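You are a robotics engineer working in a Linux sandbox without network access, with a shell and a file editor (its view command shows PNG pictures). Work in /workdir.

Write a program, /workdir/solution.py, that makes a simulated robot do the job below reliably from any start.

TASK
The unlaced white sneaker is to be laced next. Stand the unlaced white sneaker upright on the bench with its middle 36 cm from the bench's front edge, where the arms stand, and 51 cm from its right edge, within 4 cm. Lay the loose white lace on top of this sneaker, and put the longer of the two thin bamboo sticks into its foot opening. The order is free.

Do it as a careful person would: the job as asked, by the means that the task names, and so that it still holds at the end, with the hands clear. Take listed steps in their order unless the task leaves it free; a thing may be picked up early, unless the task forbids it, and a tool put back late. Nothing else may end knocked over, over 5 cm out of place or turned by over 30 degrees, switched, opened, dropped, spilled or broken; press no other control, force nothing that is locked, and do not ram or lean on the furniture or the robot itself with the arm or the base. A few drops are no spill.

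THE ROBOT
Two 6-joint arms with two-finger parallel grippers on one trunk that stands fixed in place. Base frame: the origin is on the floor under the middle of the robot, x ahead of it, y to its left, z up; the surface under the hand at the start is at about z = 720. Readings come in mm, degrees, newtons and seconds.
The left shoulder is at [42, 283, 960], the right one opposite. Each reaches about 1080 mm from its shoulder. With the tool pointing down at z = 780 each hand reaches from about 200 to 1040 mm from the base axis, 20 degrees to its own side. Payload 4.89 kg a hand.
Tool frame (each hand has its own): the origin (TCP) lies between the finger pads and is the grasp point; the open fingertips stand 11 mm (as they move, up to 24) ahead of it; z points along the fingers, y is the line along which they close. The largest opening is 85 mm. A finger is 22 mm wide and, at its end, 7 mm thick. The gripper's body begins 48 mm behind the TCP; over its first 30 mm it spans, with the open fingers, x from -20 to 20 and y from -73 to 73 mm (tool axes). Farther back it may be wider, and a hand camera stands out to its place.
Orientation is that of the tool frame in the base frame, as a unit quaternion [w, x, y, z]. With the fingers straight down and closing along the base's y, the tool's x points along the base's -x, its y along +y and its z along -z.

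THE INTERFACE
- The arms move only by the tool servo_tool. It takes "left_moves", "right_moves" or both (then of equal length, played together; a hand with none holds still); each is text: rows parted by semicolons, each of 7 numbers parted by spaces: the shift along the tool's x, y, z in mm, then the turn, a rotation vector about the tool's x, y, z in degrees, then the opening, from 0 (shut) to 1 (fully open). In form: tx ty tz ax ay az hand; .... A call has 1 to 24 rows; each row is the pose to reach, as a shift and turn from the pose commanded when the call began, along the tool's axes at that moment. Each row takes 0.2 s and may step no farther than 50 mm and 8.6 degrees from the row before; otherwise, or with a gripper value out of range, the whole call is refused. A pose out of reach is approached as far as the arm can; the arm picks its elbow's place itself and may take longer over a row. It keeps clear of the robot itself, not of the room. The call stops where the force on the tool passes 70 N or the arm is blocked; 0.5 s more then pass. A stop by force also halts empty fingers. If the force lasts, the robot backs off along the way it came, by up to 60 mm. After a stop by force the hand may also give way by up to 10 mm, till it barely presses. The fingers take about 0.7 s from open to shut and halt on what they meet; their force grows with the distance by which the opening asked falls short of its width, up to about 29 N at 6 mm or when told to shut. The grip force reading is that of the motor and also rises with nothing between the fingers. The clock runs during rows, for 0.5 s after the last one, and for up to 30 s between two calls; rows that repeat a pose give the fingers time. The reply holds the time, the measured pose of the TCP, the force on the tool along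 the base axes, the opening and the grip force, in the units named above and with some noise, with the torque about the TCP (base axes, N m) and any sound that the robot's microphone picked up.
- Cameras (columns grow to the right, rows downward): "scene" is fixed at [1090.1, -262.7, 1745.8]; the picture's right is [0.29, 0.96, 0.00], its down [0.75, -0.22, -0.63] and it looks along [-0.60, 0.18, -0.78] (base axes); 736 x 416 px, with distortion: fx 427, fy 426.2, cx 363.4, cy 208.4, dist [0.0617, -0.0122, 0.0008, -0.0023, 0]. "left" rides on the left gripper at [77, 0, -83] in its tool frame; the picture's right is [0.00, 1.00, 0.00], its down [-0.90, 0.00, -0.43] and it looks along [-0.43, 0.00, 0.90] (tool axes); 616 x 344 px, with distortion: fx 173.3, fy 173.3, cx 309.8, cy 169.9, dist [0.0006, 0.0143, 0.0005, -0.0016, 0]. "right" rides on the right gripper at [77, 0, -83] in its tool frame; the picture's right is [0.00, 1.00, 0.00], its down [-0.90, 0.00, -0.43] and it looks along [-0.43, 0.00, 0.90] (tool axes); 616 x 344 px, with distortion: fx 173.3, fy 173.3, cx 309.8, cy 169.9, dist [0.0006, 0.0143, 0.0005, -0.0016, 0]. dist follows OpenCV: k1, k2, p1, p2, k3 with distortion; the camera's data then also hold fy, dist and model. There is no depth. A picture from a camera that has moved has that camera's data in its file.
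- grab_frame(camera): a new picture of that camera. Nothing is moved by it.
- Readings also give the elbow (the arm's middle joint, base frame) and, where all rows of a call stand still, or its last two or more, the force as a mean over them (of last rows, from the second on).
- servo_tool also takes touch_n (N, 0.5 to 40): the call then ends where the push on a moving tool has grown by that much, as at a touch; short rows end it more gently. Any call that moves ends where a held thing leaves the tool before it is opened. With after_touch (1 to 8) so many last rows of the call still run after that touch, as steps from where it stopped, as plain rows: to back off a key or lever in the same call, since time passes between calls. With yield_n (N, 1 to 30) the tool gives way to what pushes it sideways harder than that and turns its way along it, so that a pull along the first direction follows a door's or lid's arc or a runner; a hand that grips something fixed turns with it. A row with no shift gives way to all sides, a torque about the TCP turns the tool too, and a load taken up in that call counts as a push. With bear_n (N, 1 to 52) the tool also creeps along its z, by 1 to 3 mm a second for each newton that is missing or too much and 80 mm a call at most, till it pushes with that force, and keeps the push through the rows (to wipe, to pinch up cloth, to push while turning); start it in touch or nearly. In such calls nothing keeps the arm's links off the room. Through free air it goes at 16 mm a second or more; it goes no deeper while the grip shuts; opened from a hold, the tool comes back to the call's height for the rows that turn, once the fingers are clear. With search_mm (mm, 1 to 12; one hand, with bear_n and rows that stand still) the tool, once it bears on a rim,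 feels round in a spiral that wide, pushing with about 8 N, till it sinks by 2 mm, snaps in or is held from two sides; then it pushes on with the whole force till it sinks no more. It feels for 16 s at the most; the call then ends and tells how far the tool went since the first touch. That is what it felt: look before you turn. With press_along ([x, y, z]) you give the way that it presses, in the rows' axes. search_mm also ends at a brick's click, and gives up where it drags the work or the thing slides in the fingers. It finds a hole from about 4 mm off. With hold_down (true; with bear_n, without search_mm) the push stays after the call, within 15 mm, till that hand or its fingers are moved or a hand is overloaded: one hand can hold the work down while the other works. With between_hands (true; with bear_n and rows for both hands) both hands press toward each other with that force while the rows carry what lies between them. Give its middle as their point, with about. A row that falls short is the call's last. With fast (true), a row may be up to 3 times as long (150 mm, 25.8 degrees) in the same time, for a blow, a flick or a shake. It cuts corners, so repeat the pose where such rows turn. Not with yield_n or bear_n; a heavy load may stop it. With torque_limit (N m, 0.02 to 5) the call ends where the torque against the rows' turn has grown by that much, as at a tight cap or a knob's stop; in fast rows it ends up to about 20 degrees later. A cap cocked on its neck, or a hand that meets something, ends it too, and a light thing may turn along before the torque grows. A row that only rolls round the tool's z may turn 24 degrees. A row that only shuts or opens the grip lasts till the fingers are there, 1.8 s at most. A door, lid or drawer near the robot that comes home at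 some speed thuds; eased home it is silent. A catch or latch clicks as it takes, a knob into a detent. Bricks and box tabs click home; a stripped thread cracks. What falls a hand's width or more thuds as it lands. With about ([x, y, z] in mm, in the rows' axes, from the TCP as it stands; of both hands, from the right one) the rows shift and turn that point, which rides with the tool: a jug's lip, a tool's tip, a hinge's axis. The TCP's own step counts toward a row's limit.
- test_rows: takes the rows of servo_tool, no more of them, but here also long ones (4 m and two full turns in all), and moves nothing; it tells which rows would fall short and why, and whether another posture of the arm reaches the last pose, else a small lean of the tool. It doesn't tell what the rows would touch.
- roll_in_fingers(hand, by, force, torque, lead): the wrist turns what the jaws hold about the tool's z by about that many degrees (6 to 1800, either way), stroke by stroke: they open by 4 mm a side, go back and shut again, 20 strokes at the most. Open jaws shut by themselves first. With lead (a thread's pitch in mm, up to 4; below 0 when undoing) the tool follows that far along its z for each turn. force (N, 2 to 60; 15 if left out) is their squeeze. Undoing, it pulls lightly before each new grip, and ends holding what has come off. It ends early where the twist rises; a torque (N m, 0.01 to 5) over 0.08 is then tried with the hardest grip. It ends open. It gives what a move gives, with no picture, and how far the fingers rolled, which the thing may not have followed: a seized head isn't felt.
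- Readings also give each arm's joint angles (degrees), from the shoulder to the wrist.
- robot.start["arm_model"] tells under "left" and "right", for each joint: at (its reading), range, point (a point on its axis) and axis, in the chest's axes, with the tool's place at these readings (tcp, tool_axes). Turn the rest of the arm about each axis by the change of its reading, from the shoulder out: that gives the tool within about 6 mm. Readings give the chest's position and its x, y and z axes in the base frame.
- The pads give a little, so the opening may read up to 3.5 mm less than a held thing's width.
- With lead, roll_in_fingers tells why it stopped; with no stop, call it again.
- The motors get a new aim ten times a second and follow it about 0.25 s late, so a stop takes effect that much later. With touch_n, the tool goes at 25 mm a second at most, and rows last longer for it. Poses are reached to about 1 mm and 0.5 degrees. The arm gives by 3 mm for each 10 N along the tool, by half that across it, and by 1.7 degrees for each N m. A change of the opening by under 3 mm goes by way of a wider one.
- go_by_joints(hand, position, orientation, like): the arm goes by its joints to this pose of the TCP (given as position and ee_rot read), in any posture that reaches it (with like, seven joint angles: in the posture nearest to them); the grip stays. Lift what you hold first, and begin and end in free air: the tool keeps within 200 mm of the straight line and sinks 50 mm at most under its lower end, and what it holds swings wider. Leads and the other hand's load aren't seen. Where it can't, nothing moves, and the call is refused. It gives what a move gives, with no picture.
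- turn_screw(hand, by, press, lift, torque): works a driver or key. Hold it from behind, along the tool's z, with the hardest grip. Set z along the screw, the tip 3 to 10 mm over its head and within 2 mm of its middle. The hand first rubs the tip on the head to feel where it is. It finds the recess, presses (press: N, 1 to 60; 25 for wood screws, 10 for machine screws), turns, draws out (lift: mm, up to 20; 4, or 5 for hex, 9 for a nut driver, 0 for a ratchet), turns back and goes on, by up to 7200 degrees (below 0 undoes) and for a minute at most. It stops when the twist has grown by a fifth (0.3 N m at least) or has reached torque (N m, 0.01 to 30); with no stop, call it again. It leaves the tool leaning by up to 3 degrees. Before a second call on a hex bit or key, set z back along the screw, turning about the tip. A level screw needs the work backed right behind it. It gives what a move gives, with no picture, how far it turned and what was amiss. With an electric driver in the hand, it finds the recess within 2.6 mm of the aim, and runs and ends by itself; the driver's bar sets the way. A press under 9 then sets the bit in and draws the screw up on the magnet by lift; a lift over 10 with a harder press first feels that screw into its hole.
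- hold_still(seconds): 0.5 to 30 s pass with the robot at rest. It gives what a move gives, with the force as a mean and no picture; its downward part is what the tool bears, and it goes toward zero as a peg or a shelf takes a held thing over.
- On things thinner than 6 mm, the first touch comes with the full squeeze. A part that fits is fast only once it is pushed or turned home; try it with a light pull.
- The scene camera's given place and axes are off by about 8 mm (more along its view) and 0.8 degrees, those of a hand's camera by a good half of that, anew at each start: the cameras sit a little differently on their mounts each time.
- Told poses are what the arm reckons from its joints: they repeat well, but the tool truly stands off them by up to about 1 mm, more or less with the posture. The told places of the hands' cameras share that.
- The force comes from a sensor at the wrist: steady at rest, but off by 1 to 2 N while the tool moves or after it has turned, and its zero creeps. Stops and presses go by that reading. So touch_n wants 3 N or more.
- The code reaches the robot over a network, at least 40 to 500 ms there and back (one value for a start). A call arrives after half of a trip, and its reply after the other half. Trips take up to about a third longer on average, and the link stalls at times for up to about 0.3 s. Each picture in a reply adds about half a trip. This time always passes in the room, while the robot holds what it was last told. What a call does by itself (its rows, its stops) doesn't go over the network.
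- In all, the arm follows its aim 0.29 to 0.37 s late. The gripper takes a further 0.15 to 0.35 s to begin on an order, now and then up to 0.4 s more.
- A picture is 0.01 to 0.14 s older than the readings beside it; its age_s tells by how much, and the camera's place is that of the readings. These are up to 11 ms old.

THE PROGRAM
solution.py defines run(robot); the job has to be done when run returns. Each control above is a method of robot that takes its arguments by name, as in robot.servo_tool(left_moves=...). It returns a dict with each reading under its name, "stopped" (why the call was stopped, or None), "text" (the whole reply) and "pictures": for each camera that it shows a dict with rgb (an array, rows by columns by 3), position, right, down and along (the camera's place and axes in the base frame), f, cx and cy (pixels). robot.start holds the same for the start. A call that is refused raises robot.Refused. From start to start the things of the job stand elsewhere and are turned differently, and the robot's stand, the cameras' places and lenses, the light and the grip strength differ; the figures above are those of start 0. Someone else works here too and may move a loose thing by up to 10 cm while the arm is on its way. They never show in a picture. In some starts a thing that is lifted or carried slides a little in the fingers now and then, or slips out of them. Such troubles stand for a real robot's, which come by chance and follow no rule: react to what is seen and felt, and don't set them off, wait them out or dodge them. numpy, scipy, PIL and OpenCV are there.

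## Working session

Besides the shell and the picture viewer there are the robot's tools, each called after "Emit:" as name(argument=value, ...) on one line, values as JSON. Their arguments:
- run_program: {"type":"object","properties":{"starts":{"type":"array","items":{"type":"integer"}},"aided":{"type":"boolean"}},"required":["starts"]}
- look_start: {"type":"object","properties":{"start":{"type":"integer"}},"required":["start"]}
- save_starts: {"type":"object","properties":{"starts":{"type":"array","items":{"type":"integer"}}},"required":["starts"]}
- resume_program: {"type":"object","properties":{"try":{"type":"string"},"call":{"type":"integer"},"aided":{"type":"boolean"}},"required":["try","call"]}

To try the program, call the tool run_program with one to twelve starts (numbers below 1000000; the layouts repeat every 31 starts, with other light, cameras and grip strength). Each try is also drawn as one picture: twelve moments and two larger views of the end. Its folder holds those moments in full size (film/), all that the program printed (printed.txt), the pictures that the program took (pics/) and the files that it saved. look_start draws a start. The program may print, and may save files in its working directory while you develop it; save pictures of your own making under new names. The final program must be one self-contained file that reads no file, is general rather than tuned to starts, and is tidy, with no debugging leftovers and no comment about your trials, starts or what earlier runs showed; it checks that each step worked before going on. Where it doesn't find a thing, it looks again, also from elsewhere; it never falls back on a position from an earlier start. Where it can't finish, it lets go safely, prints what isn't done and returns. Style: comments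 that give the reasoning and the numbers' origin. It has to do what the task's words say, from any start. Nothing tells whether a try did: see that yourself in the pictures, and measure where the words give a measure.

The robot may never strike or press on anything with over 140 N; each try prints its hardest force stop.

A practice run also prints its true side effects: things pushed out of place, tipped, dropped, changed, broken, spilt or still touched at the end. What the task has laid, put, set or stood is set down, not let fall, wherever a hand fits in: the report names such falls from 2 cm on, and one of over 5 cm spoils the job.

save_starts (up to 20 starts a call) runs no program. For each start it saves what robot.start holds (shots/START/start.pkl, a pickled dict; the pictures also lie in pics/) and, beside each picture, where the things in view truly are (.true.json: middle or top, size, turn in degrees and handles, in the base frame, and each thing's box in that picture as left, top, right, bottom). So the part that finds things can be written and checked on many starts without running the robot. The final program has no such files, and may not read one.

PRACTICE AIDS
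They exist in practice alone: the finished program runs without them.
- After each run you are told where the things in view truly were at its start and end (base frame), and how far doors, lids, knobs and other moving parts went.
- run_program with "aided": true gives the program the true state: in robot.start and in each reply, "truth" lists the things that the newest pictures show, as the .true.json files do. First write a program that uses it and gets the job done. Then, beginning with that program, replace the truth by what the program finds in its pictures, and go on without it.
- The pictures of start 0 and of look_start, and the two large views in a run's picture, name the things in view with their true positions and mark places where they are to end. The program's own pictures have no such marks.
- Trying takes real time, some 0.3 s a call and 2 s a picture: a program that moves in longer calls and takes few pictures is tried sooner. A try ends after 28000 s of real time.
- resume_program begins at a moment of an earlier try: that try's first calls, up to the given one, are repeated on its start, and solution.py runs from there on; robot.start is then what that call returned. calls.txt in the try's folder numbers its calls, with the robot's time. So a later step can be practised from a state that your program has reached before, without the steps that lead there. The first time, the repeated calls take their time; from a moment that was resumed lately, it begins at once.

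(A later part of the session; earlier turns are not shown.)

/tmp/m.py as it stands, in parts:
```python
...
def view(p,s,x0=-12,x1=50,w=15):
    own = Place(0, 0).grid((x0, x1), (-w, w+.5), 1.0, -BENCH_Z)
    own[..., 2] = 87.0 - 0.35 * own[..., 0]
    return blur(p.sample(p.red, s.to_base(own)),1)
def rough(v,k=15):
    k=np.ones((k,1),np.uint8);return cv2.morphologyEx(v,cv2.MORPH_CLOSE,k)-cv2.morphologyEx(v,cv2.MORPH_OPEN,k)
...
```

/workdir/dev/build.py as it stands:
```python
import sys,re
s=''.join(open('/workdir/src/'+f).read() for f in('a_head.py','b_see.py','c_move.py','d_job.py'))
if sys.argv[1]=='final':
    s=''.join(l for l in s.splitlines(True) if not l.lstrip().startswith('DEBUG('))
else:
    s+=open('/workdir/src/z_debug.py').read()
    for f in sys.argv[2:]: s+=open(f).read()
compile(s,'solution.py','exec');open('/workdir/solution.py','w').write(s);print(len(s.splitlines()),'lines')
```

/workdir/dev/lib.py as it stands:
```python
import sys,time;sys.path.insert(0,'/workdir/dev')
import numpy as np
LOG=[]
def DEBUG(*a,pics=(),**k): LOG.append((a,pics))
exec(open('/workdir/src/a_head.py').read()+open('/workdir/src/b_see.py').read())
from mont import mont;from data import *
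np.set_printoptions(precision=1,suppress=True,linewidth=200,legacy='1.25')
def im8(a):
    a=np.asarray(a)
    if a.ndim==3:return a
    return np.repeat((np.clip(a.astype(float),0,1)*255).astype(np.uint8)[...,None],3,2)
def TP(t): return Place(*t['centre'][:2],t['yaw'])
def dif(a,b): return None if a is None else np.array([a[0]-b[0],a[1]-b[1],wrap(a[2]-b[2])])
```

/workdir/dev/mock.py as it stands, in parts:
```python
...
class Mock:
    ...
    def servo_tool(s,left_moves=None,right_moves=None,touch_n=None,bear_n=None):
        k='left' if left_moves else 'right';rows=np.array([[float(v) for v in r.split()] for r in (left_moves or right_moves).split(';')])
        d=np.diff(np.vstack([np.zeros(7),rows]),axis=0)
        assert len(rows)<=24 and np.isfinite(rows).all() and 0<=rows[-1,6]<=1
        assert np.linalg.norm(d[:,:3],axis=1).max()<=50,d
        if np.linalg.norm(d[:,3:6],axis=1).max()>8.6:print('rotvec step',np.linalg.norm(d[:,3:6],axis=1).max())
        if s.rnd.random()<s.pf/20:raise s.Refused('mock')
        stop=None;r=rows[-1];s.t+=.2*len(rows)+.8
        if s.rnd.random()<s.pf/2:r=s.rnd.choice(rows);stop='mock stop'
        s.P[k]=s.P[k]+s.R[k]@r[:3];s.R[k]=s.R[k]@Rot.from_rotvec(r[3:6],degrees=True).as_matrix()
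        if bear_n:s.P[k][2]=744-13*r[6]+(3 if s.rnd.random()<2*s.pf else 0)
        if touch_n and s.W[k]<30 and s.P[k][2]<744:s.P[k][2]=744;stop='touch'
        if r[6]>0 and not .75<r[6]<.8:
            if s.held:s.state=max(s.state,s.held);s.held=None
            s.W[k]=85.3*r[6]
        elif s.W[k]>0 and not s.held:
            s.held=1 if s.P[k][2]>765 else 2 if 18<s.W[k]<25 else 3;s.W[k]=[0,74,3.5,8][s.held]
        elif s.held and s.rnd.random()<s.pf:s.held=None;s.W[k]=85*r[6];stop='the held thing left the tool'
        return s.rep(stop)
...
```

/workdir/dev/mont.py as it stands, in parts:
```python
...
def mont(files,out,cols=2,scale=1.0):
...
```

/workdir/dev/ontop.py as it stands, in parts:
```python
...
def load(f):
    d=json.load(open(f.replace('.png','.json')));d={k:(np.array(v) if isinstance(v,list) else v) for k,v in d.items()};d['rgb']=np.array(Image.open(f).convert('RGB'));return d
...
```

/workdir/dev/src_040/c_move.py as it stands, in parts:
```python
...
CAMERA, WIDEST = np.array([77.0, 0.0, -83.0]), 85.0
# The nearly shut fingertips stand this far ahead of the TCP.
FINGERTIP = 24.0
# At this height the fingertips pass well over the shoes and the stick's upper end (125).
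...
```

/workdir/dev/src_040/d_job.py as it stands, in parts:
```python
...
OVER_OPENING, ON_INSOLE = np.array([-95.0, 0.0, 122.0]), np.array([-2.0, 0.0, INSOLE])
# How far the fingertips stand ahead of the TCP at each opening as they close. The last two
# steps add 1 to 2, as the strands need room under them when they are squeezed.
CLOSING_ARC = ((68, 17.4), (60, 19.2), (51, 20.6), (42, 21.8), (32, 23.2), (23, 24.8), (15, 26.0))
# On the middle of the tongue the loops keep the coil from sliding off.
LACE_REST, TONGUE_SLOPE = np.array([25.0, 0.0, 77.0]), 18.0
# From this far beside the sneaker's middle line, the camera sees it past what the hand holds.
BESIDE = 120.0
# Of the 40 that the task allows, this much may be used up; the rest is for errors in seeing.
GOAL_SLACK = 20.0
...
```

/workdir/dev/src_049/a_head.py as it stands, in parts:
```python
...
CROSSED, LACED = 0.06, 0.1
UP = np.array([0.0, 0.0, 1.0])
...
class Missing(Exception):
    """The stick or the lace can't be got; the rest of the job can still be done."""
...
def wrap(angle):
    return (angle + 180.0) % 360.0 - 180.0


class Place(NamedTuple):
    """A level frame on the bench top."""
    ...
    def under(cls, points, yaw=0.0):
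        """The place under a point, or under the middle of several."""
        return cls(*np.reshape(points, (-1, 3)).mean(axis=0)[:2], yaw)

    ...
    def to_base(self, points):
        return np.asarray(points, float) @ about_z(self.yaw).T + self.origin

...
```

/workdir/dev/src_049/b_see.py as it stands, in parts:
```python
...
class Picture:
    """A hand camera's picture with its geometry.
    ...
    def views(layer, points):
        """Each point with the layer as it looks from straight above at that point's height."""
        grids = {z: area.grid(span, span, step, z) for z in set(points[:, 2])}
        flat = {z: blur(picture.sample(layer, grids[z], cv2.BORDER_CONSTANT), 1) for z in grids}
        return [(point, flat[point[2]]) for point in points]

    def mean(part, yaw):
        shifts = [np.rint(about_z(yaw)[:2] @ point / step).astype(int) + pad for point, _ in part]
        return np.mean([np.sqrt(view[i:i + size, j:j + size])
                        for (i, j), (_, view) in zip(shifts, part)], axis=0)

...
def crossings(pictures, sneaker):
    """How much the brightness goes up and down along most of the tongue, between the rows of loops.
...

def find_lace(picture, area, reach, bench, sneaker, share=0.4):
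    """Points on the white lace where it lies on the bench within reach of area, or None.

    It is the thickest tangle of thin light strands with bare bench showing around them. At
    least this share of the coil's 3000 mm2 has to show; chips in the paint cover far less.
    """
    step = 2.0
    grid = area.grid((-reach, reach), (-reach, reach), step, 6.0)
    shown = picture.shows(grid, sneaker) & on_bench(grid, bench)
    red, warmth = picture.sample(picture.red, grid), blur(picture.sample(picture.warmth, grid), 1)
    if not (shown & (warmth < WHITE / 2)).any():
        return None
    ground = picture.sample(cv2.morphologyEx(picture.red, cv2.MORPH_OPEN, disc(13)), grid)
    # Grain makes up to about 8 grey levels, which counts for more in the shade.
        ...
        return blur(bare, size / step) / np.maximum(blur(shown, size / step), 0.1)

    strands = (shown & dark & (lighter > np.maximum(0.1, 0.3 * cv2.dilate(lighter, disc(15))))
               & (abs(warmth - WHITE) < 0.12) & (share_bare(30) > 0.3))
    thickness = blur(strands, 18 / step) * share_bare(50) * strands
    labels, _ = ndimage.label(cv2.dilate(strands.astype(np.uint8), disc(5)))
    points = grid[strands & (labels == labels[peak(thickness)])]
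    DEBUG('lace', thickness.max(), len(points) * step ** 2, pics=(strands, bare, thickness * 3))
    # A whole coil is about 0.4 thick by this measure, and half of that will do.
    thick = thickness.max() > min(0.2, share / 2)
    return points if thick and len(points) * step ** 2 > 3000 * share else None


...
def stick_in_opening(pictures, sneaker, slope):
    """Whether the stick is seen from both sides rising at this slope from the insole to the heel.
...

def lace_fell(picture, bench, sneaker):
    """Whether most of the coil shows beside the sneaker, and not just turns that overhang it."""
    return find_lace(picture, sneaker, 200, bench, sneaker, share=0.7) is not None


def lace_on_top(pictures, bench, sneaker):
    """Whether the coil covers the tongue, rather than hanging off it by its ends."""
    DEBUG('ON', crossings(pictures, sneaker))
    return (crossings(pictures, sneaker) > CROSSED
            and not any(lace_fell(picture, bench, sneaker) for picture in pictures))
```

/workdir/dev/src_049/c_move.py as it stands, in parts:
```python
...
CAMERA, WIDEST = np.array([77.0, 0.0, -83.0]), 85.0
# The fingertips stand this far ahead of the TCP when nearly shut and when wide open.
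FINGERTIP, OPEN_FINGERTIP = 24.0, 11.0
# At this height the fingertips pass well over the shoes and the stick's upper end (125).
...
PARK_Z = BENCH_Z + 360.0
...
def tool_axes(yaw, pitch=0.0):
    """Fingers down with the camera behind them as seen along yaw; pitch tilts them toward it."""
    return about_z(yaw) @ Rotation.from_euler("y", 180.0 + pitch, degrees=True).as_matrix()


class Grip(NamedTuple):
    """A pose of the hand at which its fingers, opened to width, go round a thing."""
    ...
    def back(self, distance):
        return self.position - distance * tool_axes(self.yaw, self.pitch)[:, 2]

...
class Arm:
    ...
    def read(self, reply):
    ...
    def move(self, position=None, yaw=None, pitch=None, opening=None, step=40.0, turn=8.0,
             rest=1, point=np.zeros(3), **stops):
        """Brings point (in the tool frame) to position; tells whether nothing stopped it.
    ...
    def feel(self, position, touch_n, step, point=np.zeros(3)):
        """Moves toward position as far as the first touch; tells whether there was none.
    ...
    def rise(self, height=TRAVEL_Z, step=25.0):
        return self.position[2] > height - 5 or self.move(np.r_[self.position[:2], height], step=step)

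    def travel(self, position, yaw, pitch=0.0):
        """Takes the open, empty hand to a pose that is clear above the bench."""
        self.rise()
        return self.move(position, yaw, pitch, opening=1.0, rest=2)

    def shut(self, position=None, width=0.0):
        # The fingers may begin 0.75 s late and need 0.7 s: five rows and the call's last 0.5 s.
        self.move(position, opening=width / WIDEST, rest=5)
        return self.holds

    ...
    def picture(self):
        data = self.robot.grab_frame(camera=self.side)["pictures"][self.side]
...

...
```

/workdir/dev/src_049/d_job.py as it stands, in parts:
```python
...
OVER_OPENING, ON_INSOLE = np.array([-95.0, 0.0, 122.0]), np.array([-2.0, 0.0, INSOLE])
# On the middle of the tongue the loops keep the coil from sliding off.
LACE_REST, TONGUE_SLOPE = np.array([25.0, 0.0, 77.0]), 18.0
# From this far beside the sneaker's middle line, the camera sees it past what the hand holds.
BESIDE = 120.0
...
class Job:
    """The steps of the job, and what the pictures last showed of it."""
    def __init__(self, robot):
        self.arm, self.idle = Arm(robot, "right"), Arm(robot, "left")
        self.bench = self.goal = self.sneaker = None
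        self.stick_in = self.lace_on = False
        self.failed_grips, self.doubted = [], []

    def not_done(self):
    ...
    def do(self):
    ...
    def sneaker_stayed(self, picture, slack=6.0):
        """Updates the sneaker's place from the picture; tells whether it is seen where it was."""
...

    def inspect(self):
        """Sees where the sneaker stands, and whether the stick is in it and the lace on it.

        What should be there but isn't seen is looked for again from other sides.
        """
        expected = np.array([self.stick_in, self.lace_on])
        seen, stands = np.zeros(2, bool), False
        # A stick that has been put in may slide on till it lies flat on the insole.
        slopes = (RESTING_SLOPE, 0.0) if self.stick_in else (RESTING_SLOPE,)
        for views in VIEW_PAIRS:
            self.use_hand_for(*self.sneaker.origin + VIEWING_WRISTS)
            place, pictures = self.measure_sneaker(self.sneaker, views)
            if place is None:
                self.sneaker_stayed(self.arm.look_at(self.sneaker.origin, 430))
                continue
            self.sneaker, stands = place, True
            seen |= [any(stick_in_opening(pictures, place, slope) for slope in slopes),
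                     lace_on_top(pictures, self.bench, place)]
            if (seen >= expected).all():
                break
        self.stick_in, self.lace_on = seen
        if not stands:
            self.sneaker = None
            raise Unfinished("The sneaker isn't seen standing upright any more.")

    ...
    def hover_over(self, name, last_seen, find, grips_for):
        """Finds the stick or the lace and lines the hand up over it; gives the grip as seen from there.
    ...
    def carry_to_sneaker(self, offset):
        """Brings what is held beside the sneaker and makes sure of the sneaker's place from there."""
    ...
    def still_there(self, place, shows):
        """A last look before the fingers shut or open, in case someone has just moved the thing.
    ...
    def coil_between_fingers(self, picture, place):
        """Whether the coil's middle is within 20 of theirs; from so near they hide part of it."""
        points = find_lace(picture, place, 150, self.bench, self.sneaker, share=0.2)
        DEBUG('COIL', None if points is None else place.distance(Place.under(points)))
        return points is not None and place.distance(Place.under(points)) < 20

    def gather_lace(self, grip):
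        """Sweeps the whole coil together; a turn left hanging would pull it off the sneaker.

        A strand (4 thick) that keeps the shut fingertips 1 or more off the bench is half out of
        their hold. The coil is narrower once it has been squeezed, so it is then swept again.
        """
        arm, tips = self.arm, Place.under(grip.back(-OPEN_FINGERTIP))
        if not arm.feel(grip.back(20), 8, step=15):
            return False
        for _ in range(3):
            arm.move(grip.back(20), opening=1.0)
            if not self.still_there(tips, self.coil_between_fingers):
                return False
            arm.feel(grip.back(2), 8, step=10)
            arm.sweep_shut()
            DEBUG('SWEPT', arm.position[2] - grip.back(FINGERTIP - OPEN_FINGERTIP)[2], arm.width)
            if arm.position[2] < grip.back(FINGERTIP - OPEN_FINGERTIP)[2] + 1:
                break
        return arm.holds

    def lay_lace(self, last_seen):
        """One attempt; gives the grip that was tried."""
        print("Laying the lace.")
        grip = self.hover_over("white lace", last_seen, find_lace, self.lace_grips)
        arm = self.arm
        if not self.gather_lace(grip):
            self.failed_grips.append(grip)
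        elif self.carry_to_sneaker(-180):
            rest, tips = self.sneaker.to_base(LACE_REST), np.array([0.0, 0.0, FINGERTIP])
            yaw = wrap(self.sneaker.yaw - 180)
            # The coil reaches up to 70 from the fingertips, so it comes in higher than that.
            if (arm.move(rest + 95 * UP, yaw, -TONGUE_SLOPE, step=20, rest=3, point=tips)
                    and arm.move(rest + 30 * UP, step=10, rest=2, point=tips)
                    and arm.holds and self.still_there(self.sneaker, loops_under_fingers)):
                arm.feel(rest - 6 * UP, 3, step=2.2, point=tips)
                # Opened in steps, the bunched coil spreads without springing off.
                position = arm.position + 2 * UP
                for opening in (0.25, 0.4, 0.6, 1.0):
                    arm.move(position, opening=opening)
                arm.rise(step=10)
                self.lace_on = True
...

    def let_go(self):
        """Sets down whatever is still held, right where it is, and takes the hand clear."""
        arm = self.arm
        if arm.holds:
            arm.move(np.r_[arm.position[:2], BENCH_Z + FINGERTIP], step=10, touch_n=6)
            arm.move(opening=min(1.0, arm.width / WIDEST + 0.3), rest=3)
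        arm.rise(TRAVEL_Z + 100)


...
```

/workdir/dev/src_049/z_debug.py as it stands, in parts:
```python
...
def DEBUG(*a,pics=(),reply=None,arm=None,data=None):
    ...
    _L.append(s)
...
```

View /tmp/a.png

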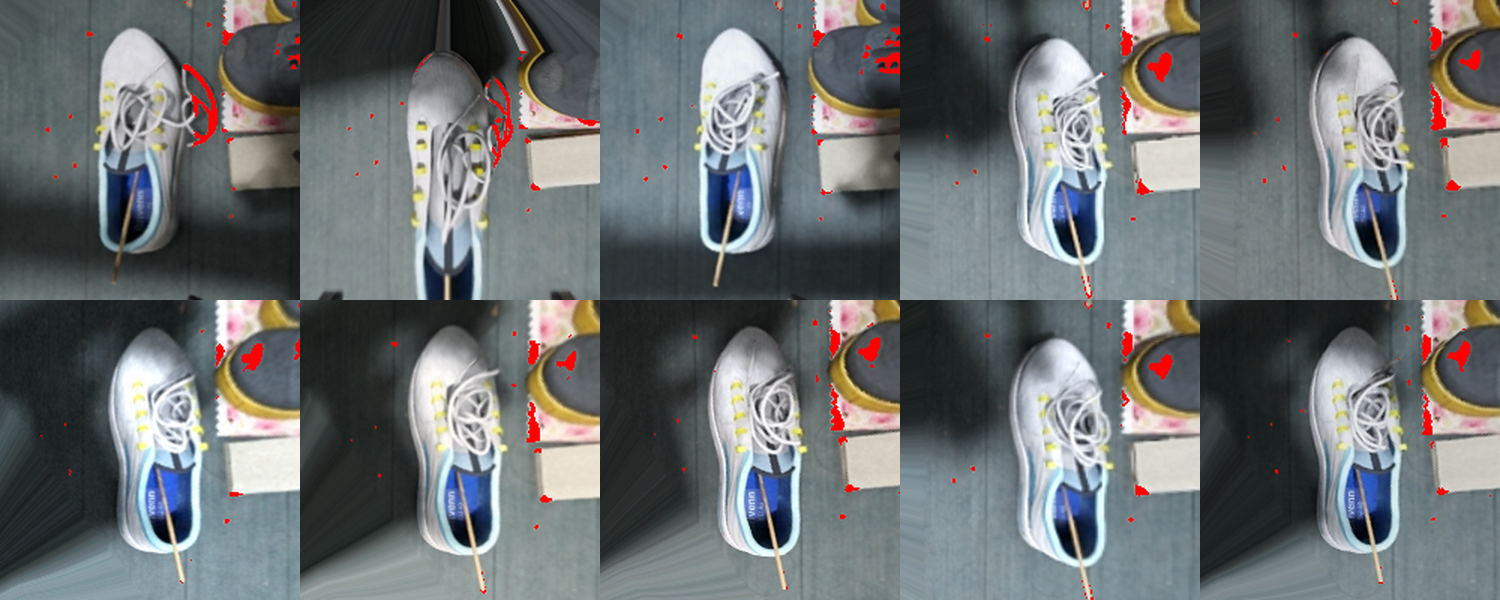

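```bash
cd /workdir && python3 - <<'E'
def sub(s,a,b):
    assert s.count(a)==1,a
    return s.replace(a,b)
p='src/c_move.py';s=open('dev/src_040/c_move.py').read()
s=sub(s,'''# The nearly shut fingertips stand this far ahead of the TCP.
FINGERTIP = 24.0''','''# The fingertips stand this far ahead of the TCP when nearly shut and when wide open.
FINGERTIP, OPEN_FINGERTIP = 24.0, 11.0''')
open(p,'w').write(s)

p='src/b_see.py';s=open(p).read()
s=sub(s,"def find_lace(picture, area, reach, bench, sneaker, share=0.4):","def find_lace(picture, area, reach, bench, sneaker, part=False):")
s=sub(s,'''    It is the thickest tangle of thin light strands with bare bench showing around them. At
    least this share of the coil's 3000 mm2 has to show; chips in the paint cover far less.
''','''    It is the thickest tangle of thin light strands with bare bench showing around them. With
    part, a turn or two of it will do.
''')
s=sub(s,'''    # A whole coil is about 0.4 thick by this measure, and half of that will do.
    thick = thickness.max() > min(0.2, share / 2)
    return points if thick and len(points) * step ** 2 > 3000 * share else None
''','''    # A whole coil is 0.4 thick by this measure and covers 3000 mm2; chips in the paint far less.
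    thick, cover = (0.1, 750) if part else (0.2, 1200)
    return points if thickness.max() > thick and len(points) * step ** 2 > cover else None
''')
old=s[s.index("def lace_fell"):]
s=sub(s,old,'''def lace_spilt(picture, bench, sneaker):
    """Whether turns of the lace lie on the bench within 30 of the sole, to either side of the tongue."""
    tongue = Place.under(sneaker.to_base([40, 0, 0]), sneaker.yaw)
    return find_lace(picture, tongue, 85, bench, sneaker, part=True) is not None


''')
open(p,'w').write(s)

p='src/d_job.py';s=open(p).read()
s=sub(s,'''# On the middle of the tongue the loops keep the coil from sliding off.
LACE_REST, TONGUE_SLOPE = np.array([25.0, 0.0, 77.0]), 18.0
''','''# How far the fingertips stand ahead of the TCP at each opening as they close. The last two
# steps add 1 to 2, as the strands need room under them when they are squeezed.
CLOSING_ARC = ((80, 13.2), (74, 15.4), (68, 17.4), (60, 19.2), (51, 20.6), (42, 21.8), (32, 23.2),
               (23, 24.8), (15, 26.0))
# On the middle of the tongue the loops keep the coil from sliding off. Its upper turns spring
# to the right as it is let go, which moves its middle by about 4.
LACE_REST, TONGUE_SLOPE = np.array([25.0, 4.0, 77.0]), 18.0
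''')
s=sub(s,'''        self.stick_in = self.lace_on = False
        self.failed_grips, self.doubted = [], []
''','''        self.stick_in = self.lace_on = self.lace_half_on = False
        self.failed_grips, self.laid_from, self.doubted = [], [], []
''')
s=sub(s,'''            seen |= [any(stick_in_opening(pictures, place, slope) for slope in slopes),
                     lace_on_top(pictures, self.bench, place)]
            if (seen >= expected).all():
                break
        self.stick_in, self.lace_on = seen
''','''            DEBUG('ON', crossings(pictures, place))
            seen |= [any(stick_in_opening(pictures, place, slope) for slope in slopes),
                     crossings(pictures, place) > CROSSED]
            spilt = any(lace_spilt(picture, self.bench, place) for picture in pictures)
            if (seen >= expected).all():
                break
        self.stick_in, covered = seen
        self.lace_on, self.lace_half_on = covered and not spilt, covered and spilt
''')
s=sub(s,"seen, stands = np.zeros(2, bool), False","seen, stands, spilt = np.zeros(2, bool), False, False")
s=sub(s,"lace_fell(picture","lace_spilt(picture")
s=sub(s,"share=0.2)","part=True)")
old=s[s.index("    def gather_lace"):s.index("    def let_go")]
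new='''    def gather_lace(self, grip):
        """Sweeps the whole coil together; a turn left hanging would pull it off the sneaker.

        The fingers come down wide open, so that they land beside its strands. The hand then follows
        the fingertips' arc step by step, so that they just brush the bench. While they push with
        more than 5 N it eases off; the arm gives 1 mm for 4 N.
        """
        arm, tips = self.arm, Place.under(grip.back(-OPEN_FINGERTIP))
        if not (arm.feel(grip.back(20), 8, step=15) and self.still_there(tips, self.coil_between_fingers)):
            return False
        free, eased = arm.push, 0.0
        arm.feel(grip.position, 8, step=10)
        for width, ahead in CLOSING_ARC:
            arm.move(grip.back(ahead - OPEN_FINGERTIP + eased), opening=width / WIDEST)
            eased = max(eased + (arm.push - free - 5) / 4, 0)
        return arm.shut(arm.position + UP)

    def tongue_grip(self):
        """The pose with the shut fingertips square on the tongue, and the camera on the toe's side."""
        yaw = wrap(self.sneaker.yaw - 180)
        position = self.sneaker.to_base(LACE_REST) - FINGERTIP * tool_axes(yaw, -TONGUE_SLOPE)[:, 2]
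        return Grip(position, yaw, -TONGUE_SLOPE, WIDEST)

    def take_lace_off(self):
        """Lifts a lace that has partly spilt off the sneaker, by the turns that are still on it."""
        if not 0 < len(self.laid_from) < 5:
            raise Missing("The lace doesn't stay on the sneaker as a whole.")
        print("The lace has partly spilt; taking it off again.")
        arm, grip = self.arm, self.tongue_grip()
        arm.travel(grip.hover, grip.yaw, grip.pitch)
        if self.sneaker_stayed(arm.picture()):
            # 2 over the tongue the fingers close on the lace alone, over the loops.
            arm.feel(grip.position + 2 * UP, 6, step=10)
            arm.shut()
            arm.rise(PARK_Z, step=14)

    def lay_lace(self, last_seen):
        """One attempt; gives the grip on the bench that was tried."""
        if self.lace_half_on:
            self.take_lace_off()
            return self.laid_from[-1]
        print("Laying the lace.")
        grip = self.hover_over("white lace", last_seen, find_lace, self.lace_grips)
        arm = self.arm
        if not self.gather_lace(grip):
            self.failed_grips.append(grip)
        elif self.carry_to_sneaker(-180):
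            rest = self.tongue_grip()
            # The coil reaches up to 70 from the fingertips, so it comes in higher than that.
            if (arm.move(rest.position + 95 * UP, rest.yaw, rest.pitch, step=20, rest=3)
                    and arm.move(rest.position + 30 * UP, step=10, rest=2)
                    and arm.holds and self.still_there(self.sneaker, loops_under_fingers)):
                arm.feel(rest.position - 6 * UP, 3, step=2.2)
                # Opened in steps, the bunched coil spreads without springing off.
                position = arm.position + 2 * UP
                for opening in (0.25, 0.4, 0.6, 0.75, 1.0):
                    arm.move(position, opening=opening)
                arm.rise(step=10)
                self.lace_on = True
                self.laid_from.append(grip)
        return grip

'''
s=sub(s,old,new)
open(p,'w').write(s)
E
cat > dev/x_side.py <<'E'
_fs=Job.find_sneaker
def _f(self):
    global LACED;LACED=.25
    _fs(self);self.stick_in=self.lace_on=True;self.laid_from=[Grip(np.array([351,-256,731.]),-40,0,85)];self.inspect()
Job.find_sneaker=_f
_pb=Job.put_back
def _p(self,g):
    self.arm.picture();r=_pb(self,g);self.arm.picture();return r
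Job.put_back=_p
E
sed -i 's/if r\[6\]>0 and not .75<r\[6\]<.8:/if r[6]>0 and not .77<r[6]<.78:/' dev/mock.py; python3 dev/build.py dev; python3 dev/mock.py 1;  python3 dev/build.py dev dev/x_side.py
```

```text
1237 lines
Moving the sneaker.
Putting the stick in.
Laying the lace.
Done: the sneaker stands at its place, with the stick in it and the lace on top.
rounds 4
1246 lines
```

Emit:
resume_program(try="049_start2010", call=118)

```text
start 2010: the program ran to its end; ended at 362 s after 80 calls; force stops 0; side effects: none; picture: runs/052_start2010/film.png
truly, at the start (base frame, mm): unlaced white sneaker middle [273.0, 140.0, 773.0], turned -87.0 degrees; workbench top [535.0, -20.0, 720.0], turned -90.0 degrees; white lace middle [351.0, -257.0, 727.0]; bamboo lacing stick middle [570.0, 125.0, 722.0], turned 65.0 degrees; striped lace middle [679.0, 297.0, 750.0]; white sneaker middle [691.0, 245.0, 773.0], turned -54.0 degrees; shoe cleaner spray trigger middle [509.0, -531.0, 900.0], turned to -0.0 degrees (shut 0.0, open 20.0); beige skate shoe middle [950.0, 425.0, 867.0], turned 19.0 degrees; orange-heeled running shoe middle [991.0, 338.0, 849.0], turned 11.0 degrees; blue palm brush middle [849.0, 232.0, 735.0], turned -65.0 degrees; cream polishing rag middle [722.0, -133.0, 726.0], its own corners [[643.0, -107.0, 723.0], [645.0, -108.0, 729.0], [794.0, -97.0, 729.0], [792.0, -94.0, 723.0]], 55% lying open; sponge middle [550.0, -450.0, 736.0]; brown dusting brush middle [705.0, -385.0, 737.0], turned -2.0 degrees; beige skate shoe middle [930.0, 457.0, 777.0], turned 13.0 degrees; orange-heeled running shoe middle [955.0, 372.0, 771.0], turned 7.0 degrees; black lace middle [881.0, 161.0, 742.0]
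truly, at the end (base frame, mm): unlaced white sneaker middle [533.0, -122.0, 773.0], turned 90.0 degrees; workbench top [535.0, -20.0, 720.0], turned -90.0 degrees; white lace middle [564.0, -151.0, 764.0]; bamboo lacing stick middle [534.0, -190.0, 790.0], turned 91.0 degrees; cream polishing rag middle [722.0, -133.0, 726.0], its own corners [[643.0, -107.0, 723.0], [645.0, -108.0, 729.0], [794.0, -97.0, 729.0], [792.0, -94.0, 723.0]], 55% lying open; black canvas shoe middle [757.0, -32.0, 764.0], turned 169.0 degrees; shoe cleaner spray trigger middle [509.0, -531.0, 900.0], turned to -0.0 degrees (shut 0.0, open 20.0)
truly, parts that move: shoe cleaner spray trigger turns from 0 (shut) to 20 (open) degrees: -0 at the start, -0 to -0 on the way, -0 at the end
The lace has partly spilt; taking it off again.
Laying the lace.
Done: the sneaker stands at its place, with the stick in it and the lace on top.
rounds 3
```

```bash
cd /workdir && awk '/^STATE/{f=1} f' runs/052_start2010/log.txt | grep -vE "^(cand|loops|IN|MEAS|TRACK)" | cut -c1-100 | tr '\n' ';'; cat > dev/full.py <<'E'
"""full.py RUN from to cols"""
import sys;sys.path.insert(0,'/workdir/dev')
from lib import *
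from PIL import Image,ImageDraw
V=[]
d=glob.glob('/workdir/runs/%s*'%sys.argv[1])[0];P=pickle.load(open(d+'/views.pkl','rb'))
for j in list(range(len(P)))[int(sys.argv[2]):int(sys.argv[3])]:
    im=Image.fromarray(np.asarray(P[j][0]['rgb'],np.uint8)).crop((168,0,448,280)).point(lambda v:255*(v/255)**.7);ImageDraw.Draw(im).text((3,3),str(j),fill=(255,255,0));V.append(np.array(im))
mont(V,'/tmp/a.png',int(sys.argv[4]),1)
E
python3 dev/full.py 052 7 99 6
```

```text
STATE Place(x=537.128, y=-123.286, yaw=90.612) ["the lace isn't on the sneaker"];  r t249.0 [532.7 -54.2 933.7] y-89 p-18 w85.2 F[-0.1  0.1  0.1] ;  PIC 7;  r t254.9 [532.  -90.6 822.1] y-89 p-18 w85.2 F[ 0.1  0.6 -0.1] ;  r t256.8 [532.  -90.8 822.3] y-89 p-18 w2.3 F[0.6 0.8 0.7] ;  r t261.5 [ 532.3  -90.3 1079.5] y-89 p-18 w2.0 F[-0.2  0.7 -0.6] ;  PIC 8;  r t264.9 [ 351.2 -255.9  910.7] y-40 p0 w2.3 F[ 1.5  0.2 -0.7] ;  r t272.7 [ 350.5 -256.6  747.1] y-40 p0 w2.3 F[-0.1  0.   1.3] stopped in row 18 (right hand): the;  r t273.9 [ 350.6 -256.5  747.1] y-40 p0 w2.3 F[-0.6 -0.5  2.6] stopped in row 2 (right hand): the ;  r t276.4 [ 350.4 -256.5  746.7] y-40 p0 w85.2 F[-0.4  0.1  0. ] ;  PIC 9;  r t278.8 [ 349.8 -256.7  910. ] y-40 p0 w85.2 F[-0.1 -0.3  0.1] ;  r t281.5 [ 647.8 -211.8  941.1] y-35 p27 w85.2 F[ 0.4 -2.4 -0.2] ;  PIC 10;  r t285.0 [ 530.8 -138.5  992.7] y35 p-17 w85.2 F[-0.2  3.1 -1.3] ;  PIC 11;ON 0.024;lace 0.005 12.0;lace 0.177 188.0;STATE Place(x=536.880, y=-123.309, yaw=90.611) ["the lace isn't on the sneaker"];  r t287.6 [ 391.8 -256.1 1035.3] y0 p-0 w85.2 F[-1.1  0.6 -0.9] ;  PIC 12;lace 0.346 3368.0;  r t289.5 [ 451.3 -218.2  985.2] y0 p0 w85.2 F[-0.2  1.  -0.8] ;  PIC 13;lace 0.277 2680.0;GRIP 22.800 7.159 [ 408.5 -220.4  731. ] -150.0 0.0;  r t294.7 [ 407.8 -219.8  909.7] y-150 p0 w85.2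 F[-0.3 -2.   2.2] ;  r t296.2 [ 408.7 -220.5  850.8] y-150 p0 w85.2 F[-0.1 -1.8  2.3] ;  PIC 14;lace 0.275 2548.0;GRIP 22.096 7.958 [ 407.7 -219.9  731. ] -150.0 0.0;  r t297.8 [ 407.9 -220.2  851. ] y-150 p0 w85.2 F[-0.4 -2.1  2.1] ;  r t302.7 [ 407.6 -219.9  751.8] y-150 p0 w85.2 F[ 0.4  0.  -0.5] ;  PIC 15;lace 0.232 2168.0;COIL 4.363;  r t304.6 [ 407.4 -219.7  730.8] y-150 p0 w85.2 F[-0.5  1.3  1.3] ;  r t306.3 [ 407.7 -220.3  733.2] y-150 p-0 w80.3 F[ 0.1 -0.7  0.8] ;  r t308.0 [ 408.  -220.2  735.4] y-150 p0 w74.4 F[-0.4  0.4  0.4] ;  r t309.7 [ 407.2 -219.1  737.6] y-150 p0 w66.4 F[-0.2 -0.1 -0.2] ;  r t311.4 [ 407.8 -220.5  739.2] y-150 p0 w58.4 F[-0.7 -0.8  2.5] ;  r t312.5 [ 408.  -219.6  741.2] y-150 p0 w48.4 F[-0.4 -0.2  3.2] ;  r t314.0 [ 408.  -219.5  742.4] y-150 p0 w40.8 F[-1.3  0.   4.9] ;  r t315.7 [ 407.7 -220.   743.3] y-150 p0 w30.8 F[ 0.8 -0.6  5.1] ;  r t316.8 [ 407.  -219.8  743.8] y-150 p0 w20.8 F[0.7 0.8 2.2] ;  r t318.5 [ 407.9 -220.1  745.2] y-150 p0 w14.0 F[-0.3  0.2  0.3] ;  r t320.4 [ 407.8 -220.1  746.3] y-150 p0 w5.6 F[ 0.1 -0.1  0.1] ;  r t323.7 [ 408.3 -220.9  910. ] y-150 p-0 w5.6 F[-0.2  0.   0.6] ;  r t326.4 [ 417.1 -185.6  927.5] y-89 p-0 w5.6 F[-0.5  0.6 -0.3] ;  PIC 16;  r t329.6 [531.1 -92.6 914.3] y-90 p-18 w5.6 F[-1.1  1.7 -0.6] ;  r t332.1 [530.2 -93.  850.3] y-90 p-18 w5.6 F[-1.1  1.6 -0.4] ;  PIC 17;UNDER 5 5;  r t336.2 [530.4 -92.5 817.8] y-90 p-18 w5.6 F[-0.3  0.5  0.4] stopped in row 17 (right hand): the ;  r t337.4 [530.6 -92.5 817.9] y-90 p-18 w5.6 F[0.4 0.4 0.3] stopped in row 3 (right hand): the forc;  r t339.0 [530.8 -92.6 820.1] y-90 p-18 w21.6 F[ 2.7 -0.9  0.7] ;  r t340.6 [530.5 -92.2 820.6] y-90 p-18 w34.1 F[0.1 0.  2.6] ;  r t341.6 [530.  -92.3 819. ] y-90 p-18 w51.2 F[-1.6 -0.5  1.1] ;  r t342.8 [530.5 -92.8 820.1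] y-90 p-18 w64.4 F[ 0.5  0.2 -0.3] ;  r t343.9 [530.5 -92.8 819. ] y-90 p-18 w85.2 F[ 0.4  0.  -0.4] ;  r t346.8 [530.9 -92.9 910.8] y-90 p-18 w85.2 F[ 0.2  0.  -0.3] ;  PIC 18;  PIC 19;  r t350.0 [ 645.8 -212.4  940.6] y-35 p27 w85.2 F[ 0.8 -2.3 -1.3] ;  PIC 20;  r t353.5 [ 529.  -139.8  992.9] y35 p-17 w85.2 F[ 1.1  3.  -2.8] ;  PIC 21;ON 0.041;lace 0.176 200.0;lace 0.009 20.0;  r t356.3 [648.1 -78.7 949.6] y25 p23 w85.2 F[-0.5 -1.3 -1.9] ;  PIC 22;  r t359.4 [ 519.3 -125.7  992.8] y-25 p-20 w85.2 F[ 0.9  1.8 -1.3] ;  PIC 23;ON 0.061;lace 0.180 528.0;lace 0.0 0.0;STATE Place(x=534.614, y=-123.502, yaw=90.998) [];  r t361.8 [ 486.7 -123.6 1054.4] y-0 p-15 w85.2 F[ 0.8  1.8 -2. ] ;  PIC 24;lace 0.008 16.0;line [[ 593.1 -318.6  722. ]  [ 556.7 -176.1  722. ]] 0.363 -0.170;
```

View /tmp/a.png

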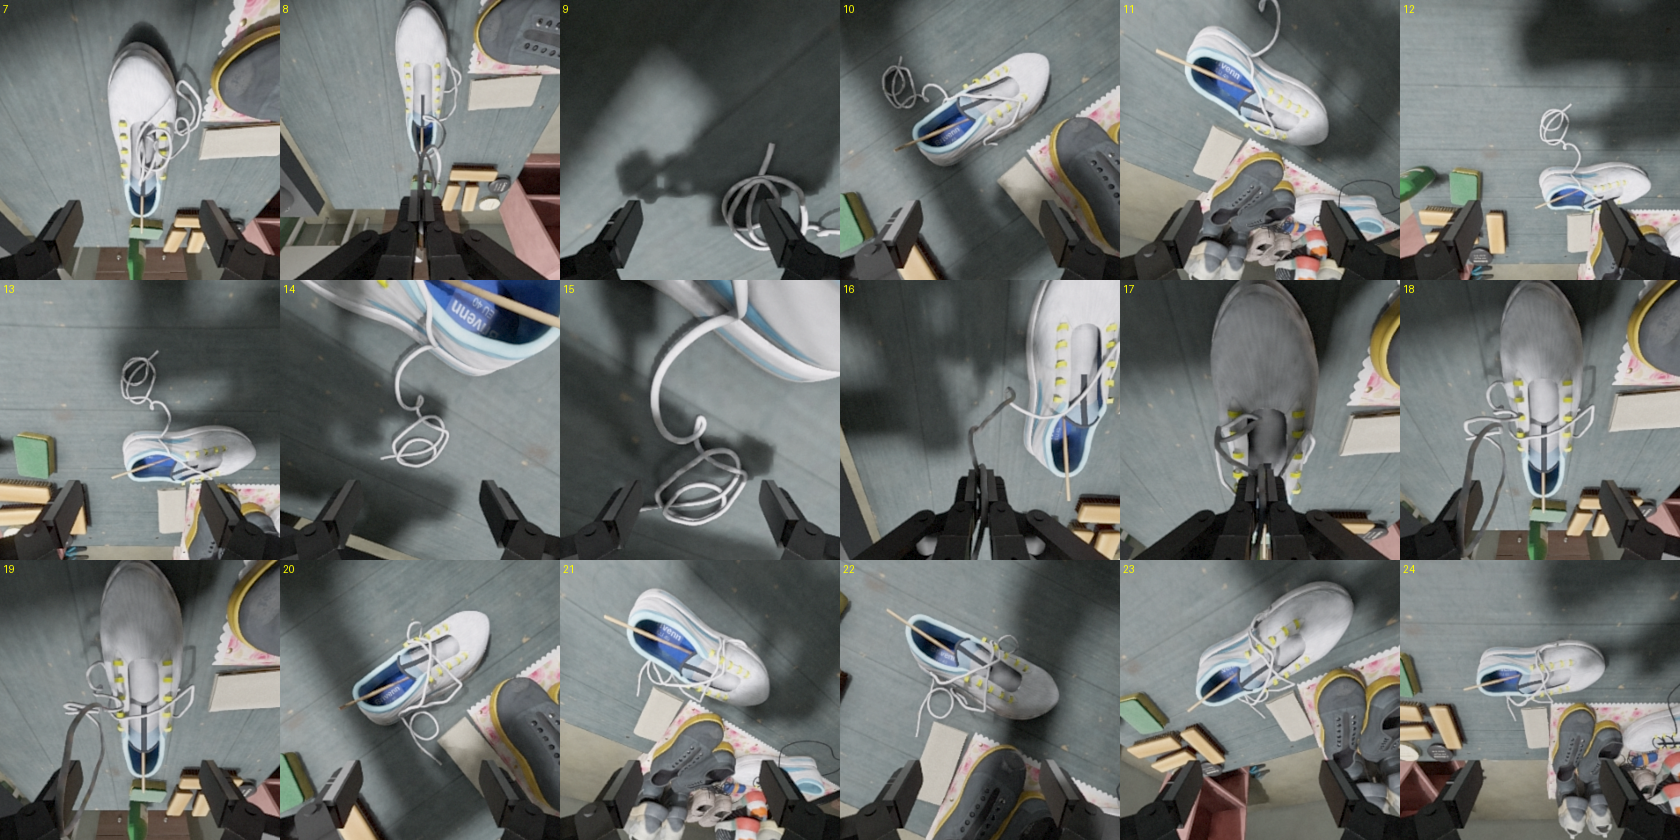

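```bash
cd /workdir && cat > dev/x_hang.py <<'E'
def _run(robot):
    j=Job(robot);arm=j.arm;j.bench=Place(175,-630,0);j.goal=Place(535,-120);j.sneaker=Place(535,-123,90)
    j.stick_in=j.lace_on=True;j.inspect();grip=j.tongue_grip()
    arm.travel(grip.hover, grip.yaw, grip.pitch)
    arm.feel(grip.position + 2 * UP, 6, step=10);arm.shut()
    arm.rise(1350,step=14);arm.picture()
    arm.move(np.array([350,-200,1350.]),-90,0,step=10,rest=15);arm.picture()
    for z in (1150,1000,900,820,752):
        arm.move(np.array([350,-200,z+0.]),step=8,rest=2);arm.picture()
    for o in (.25,.4,.6,1):arm.move(opening=o)
    arm.picture();arm.rise(step=10);arm.picture()
    j.lace_half_on=False;j.lay_lace(Place(350,-200));j.inspect()
E
python3 dev/build.py dev dev/x_hang.py
```

```text
1249 lines
```

Emit:
resume_program(try="049_start2010", call=118)

```text
start 2010: the program ran to its end; ended at 363 s after 74 calls; force stops 0; side effects: none; picture: runs/053_start2010/film.png
truly, at the start (base frame, mm): unlaced white sneaker middle [273.0, 140.0, 773.0], turned -87.0 degrees; workbench top [535.0, -20.0, 720.0], turned -90.0 degrees; white lace middle [351.0, -257.0, 727.0]; bamboo lacing stick middle [570.0, 125.0, 722.0], turned 65.0 degrees; striped lace middle [679.0, 297.0, 750.0]; white sneaker middle [691.0, 245.0, 773.0], turned -54.0 degrees; shoe cleaner spray trigger middle [509.0, -531.0, 900.0], turned to -0.0 degrees (shut 0.0, open 20.0); beige skate shoe middle [950.0, 425.0, 867.0], turned 19.0 degrees; orange-heeled running shoe middle [991.0, 338.0, 849.0], turned 11.0 degrees; blue palm brush middle [849.0, 232.0, 735.0], turned -65.0 degrees; cream polishing rag middle [722.0, -133.0, 726.0], its own corners [[643.0, -107.0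, 723.0], [645.0, -108.0, 729.0], [794.0, -97.0, 729.0], [792.0, -94.0, 723.0]], 55% lying open; sponge middle [550.0, -450.0, 736.0]; brown dusting brush middle [705.0, -385.0, 737.0], turned -2.0 degrees; beige skate shoe middle [930.0, 457.0, 777.0], turned 13.0 degrees; orange-heeled running shoe middle [955.0, 372.0, 771.0], turned 7.0 degrees; black lace middle [881.0, 161.0, 742.0]
truly, at the end (base frame, mm): unlaced white sneaker middle [531.0, -123.0, 773.0], turned 91.0 degrees; workbench top [535.0, -20.0, 720.0], turned -90.0 degrees; white lace middle [531.0, -93.0, 802.0]; bamboo lacing stick middle [532.0, -195.0, 792.0], turned 91.0 degrees; cream polishing rag middle [722.0, -133.0, 726.0], its own corners [[643.0, -107.0, 723.0], [645.0, -108.0, 729.0], [794.0, -97.0, 729.0], [792.0, -94.0, 723.0]], 55% lying open; black canvas shoe middle [757.0, -32.0, 764.0], turned 169.0 degrees; brown dusting brush middle [705.0, -385.0, 737.0], turned -2.0 degrees; shoe cleaner spray trigger middle [509.0, -531.0, 900.0], turned to -0.0 degrees (shut 0.0, open 20.0); sponge middle [550.0, -450.0, 736.0]; black canvas shoe middle [818.0, 60.0, 764.0], turned -6.0 degrees
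truly, parts that move: shoe cleaner spray trigger turns from 0 (shut) to 20 (open) degrees: -0 at the start, -0 to -0 on the way, -0 at the end
Laying the lace.
rounds 0
```

```bash
cd /workdir && python3 dev/full.py 053 2 99 6
```

```text
(no output)
```

View /tmp/a.png

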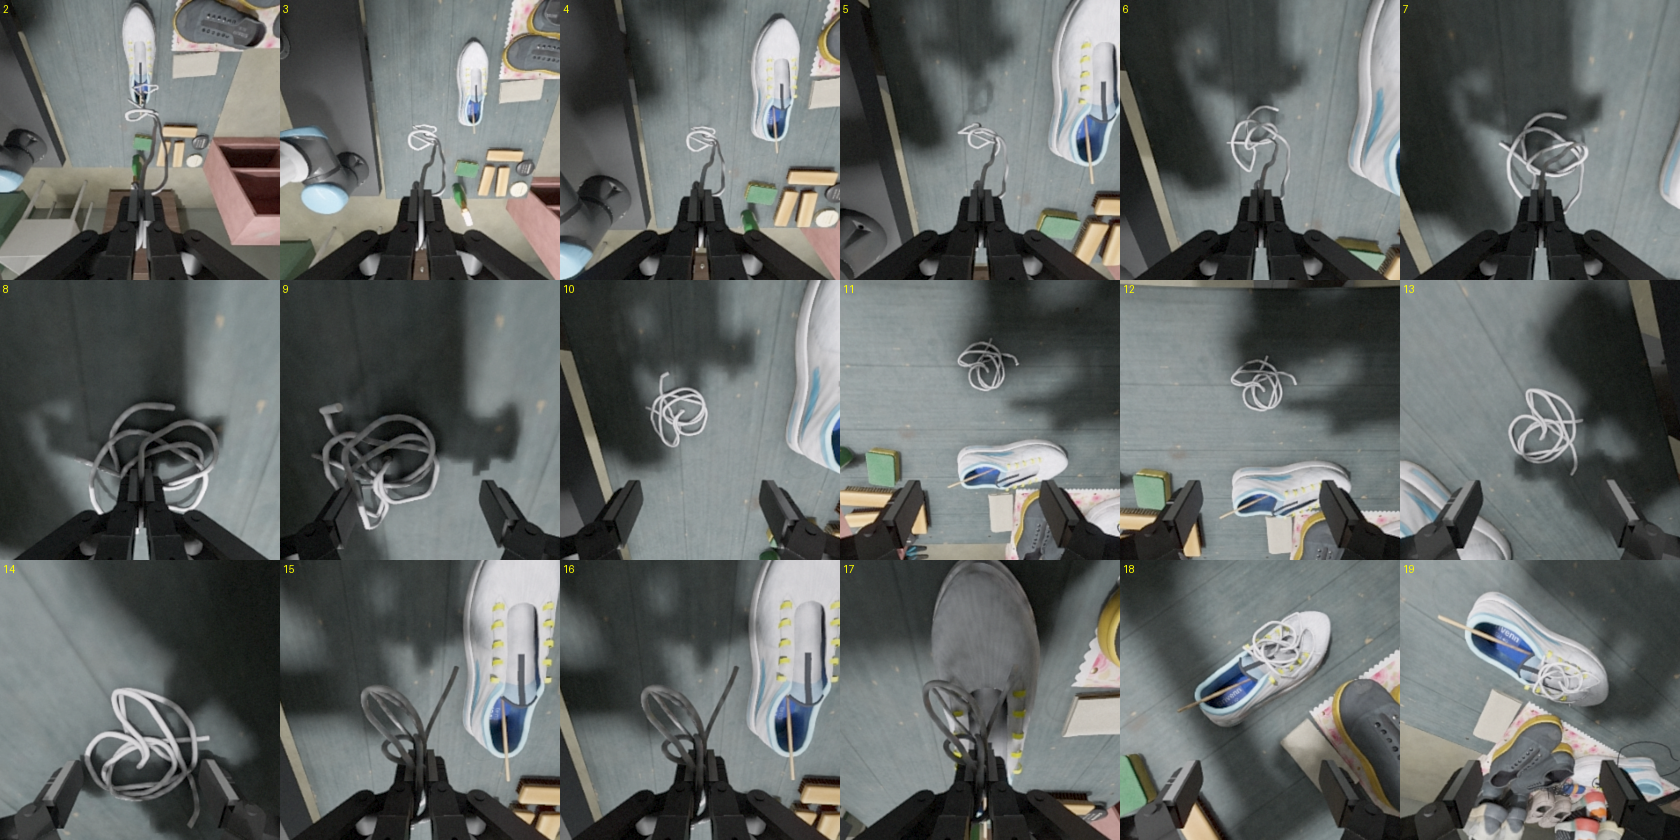

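```bash
cd /workdir && cat > /tmp/m4.py <<'E'
exec(open('/tmp/m.py').read().split("if __name__")[0])
import re,os
def prof(P,s):
    r=np.array([rough(view(p,s,-5,55)) for p in P])
    a=ndimage.uniform_filter1d(r.mean(axis=(0,2)),12);b=ndimage.uniform_filter1d(np.median(r,axis=2).mean(axis=0),12)
    return round(float(a.max()),3),int(a.argmax())-5,round(float(b.max()),3),int(b.argmax())-5,round(float(r.mean()),3)
for n,P,s in S:
    if n in('024_14','040_1020') or 'BAD' in n:print(n,prof(P,s))
V=pickle.load(open('/workdir/runs/052_start2010/views.pkl','rb'))
for k in (5,10,20,22):print(k,prof([Picture(*V[k]),Picture(*V[k+1])],Place(536,-123.4,90.7)))
B=[]
for d in sorted(glob.glob('/workdir/runs/03[289]*')+glob.glob('/workdir/runs/04[89]*')):
    t=open(d+'/log.txt').read();L=t.split('UNDER')[0].split('\n');V=pickle.load(open(d+'/views.pkl','rb'))
    for i,l in enumerate(L):
        if l.startswith('ON'):
            pics=[int(x.split()[1]) for x in L[:i] if x.startswith('  PIC')][-2:]
            pl=eval([x for x in L[:i] if x.startswith('MEASURE')][-1][8:])
            if V[pics[0]][1].any():B.append((*prof([Picture(*V[k]) for k in pics],pl[1]),d[14:]))
for k in (0,2,4):print(len(B),[(b[k],b[1],b[-1]) for b in sorted(B,key=lambda b:b[k])[-4:]],np.median([b[k] for b in B]))
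E
python3 /tmp/m4.py
```

```text
024_14 (0.136, 54, 0.114, 54, 0.064)
040_1020 (0.088, 54, 0.056, 54, 0.031)
BAD-7 (0.088, 54, 0.052, -5, 0.031)
BAD-5 (0.1, -5, 0.084, -5, 0.051)
BAD-3 (0.12, -5, 0.112, -5, 0.053)
5 (0.207, -5, 0.197, 54, 0.123)
10 (0.188, -5, 0.098, -5, 0.071)
20 (0.195, -5, 0.16, 10, 0.09)
22 (0.28, -5, 0.226, 12, 0.132)
194 [(0.197, 54, '049_start2010'), (0.203, 54, '049_start2011'), (0.252, 54, '048_start2009'), (0.257, 5, '032_start54')] 0.088
194 [(0.146, 54, '038_start191'), (0.168, 54, '049_start2010'), (0.199, 54, '048_start2009'), (0.201, 5, '032_start54')] 0.049
194 [(0.049, 54, '048_start2009'), (0.055, 54, '048_start2001'), (0.058, 54, '049_start2011'), (0.188, 5, '032_start54')] 0.03
```

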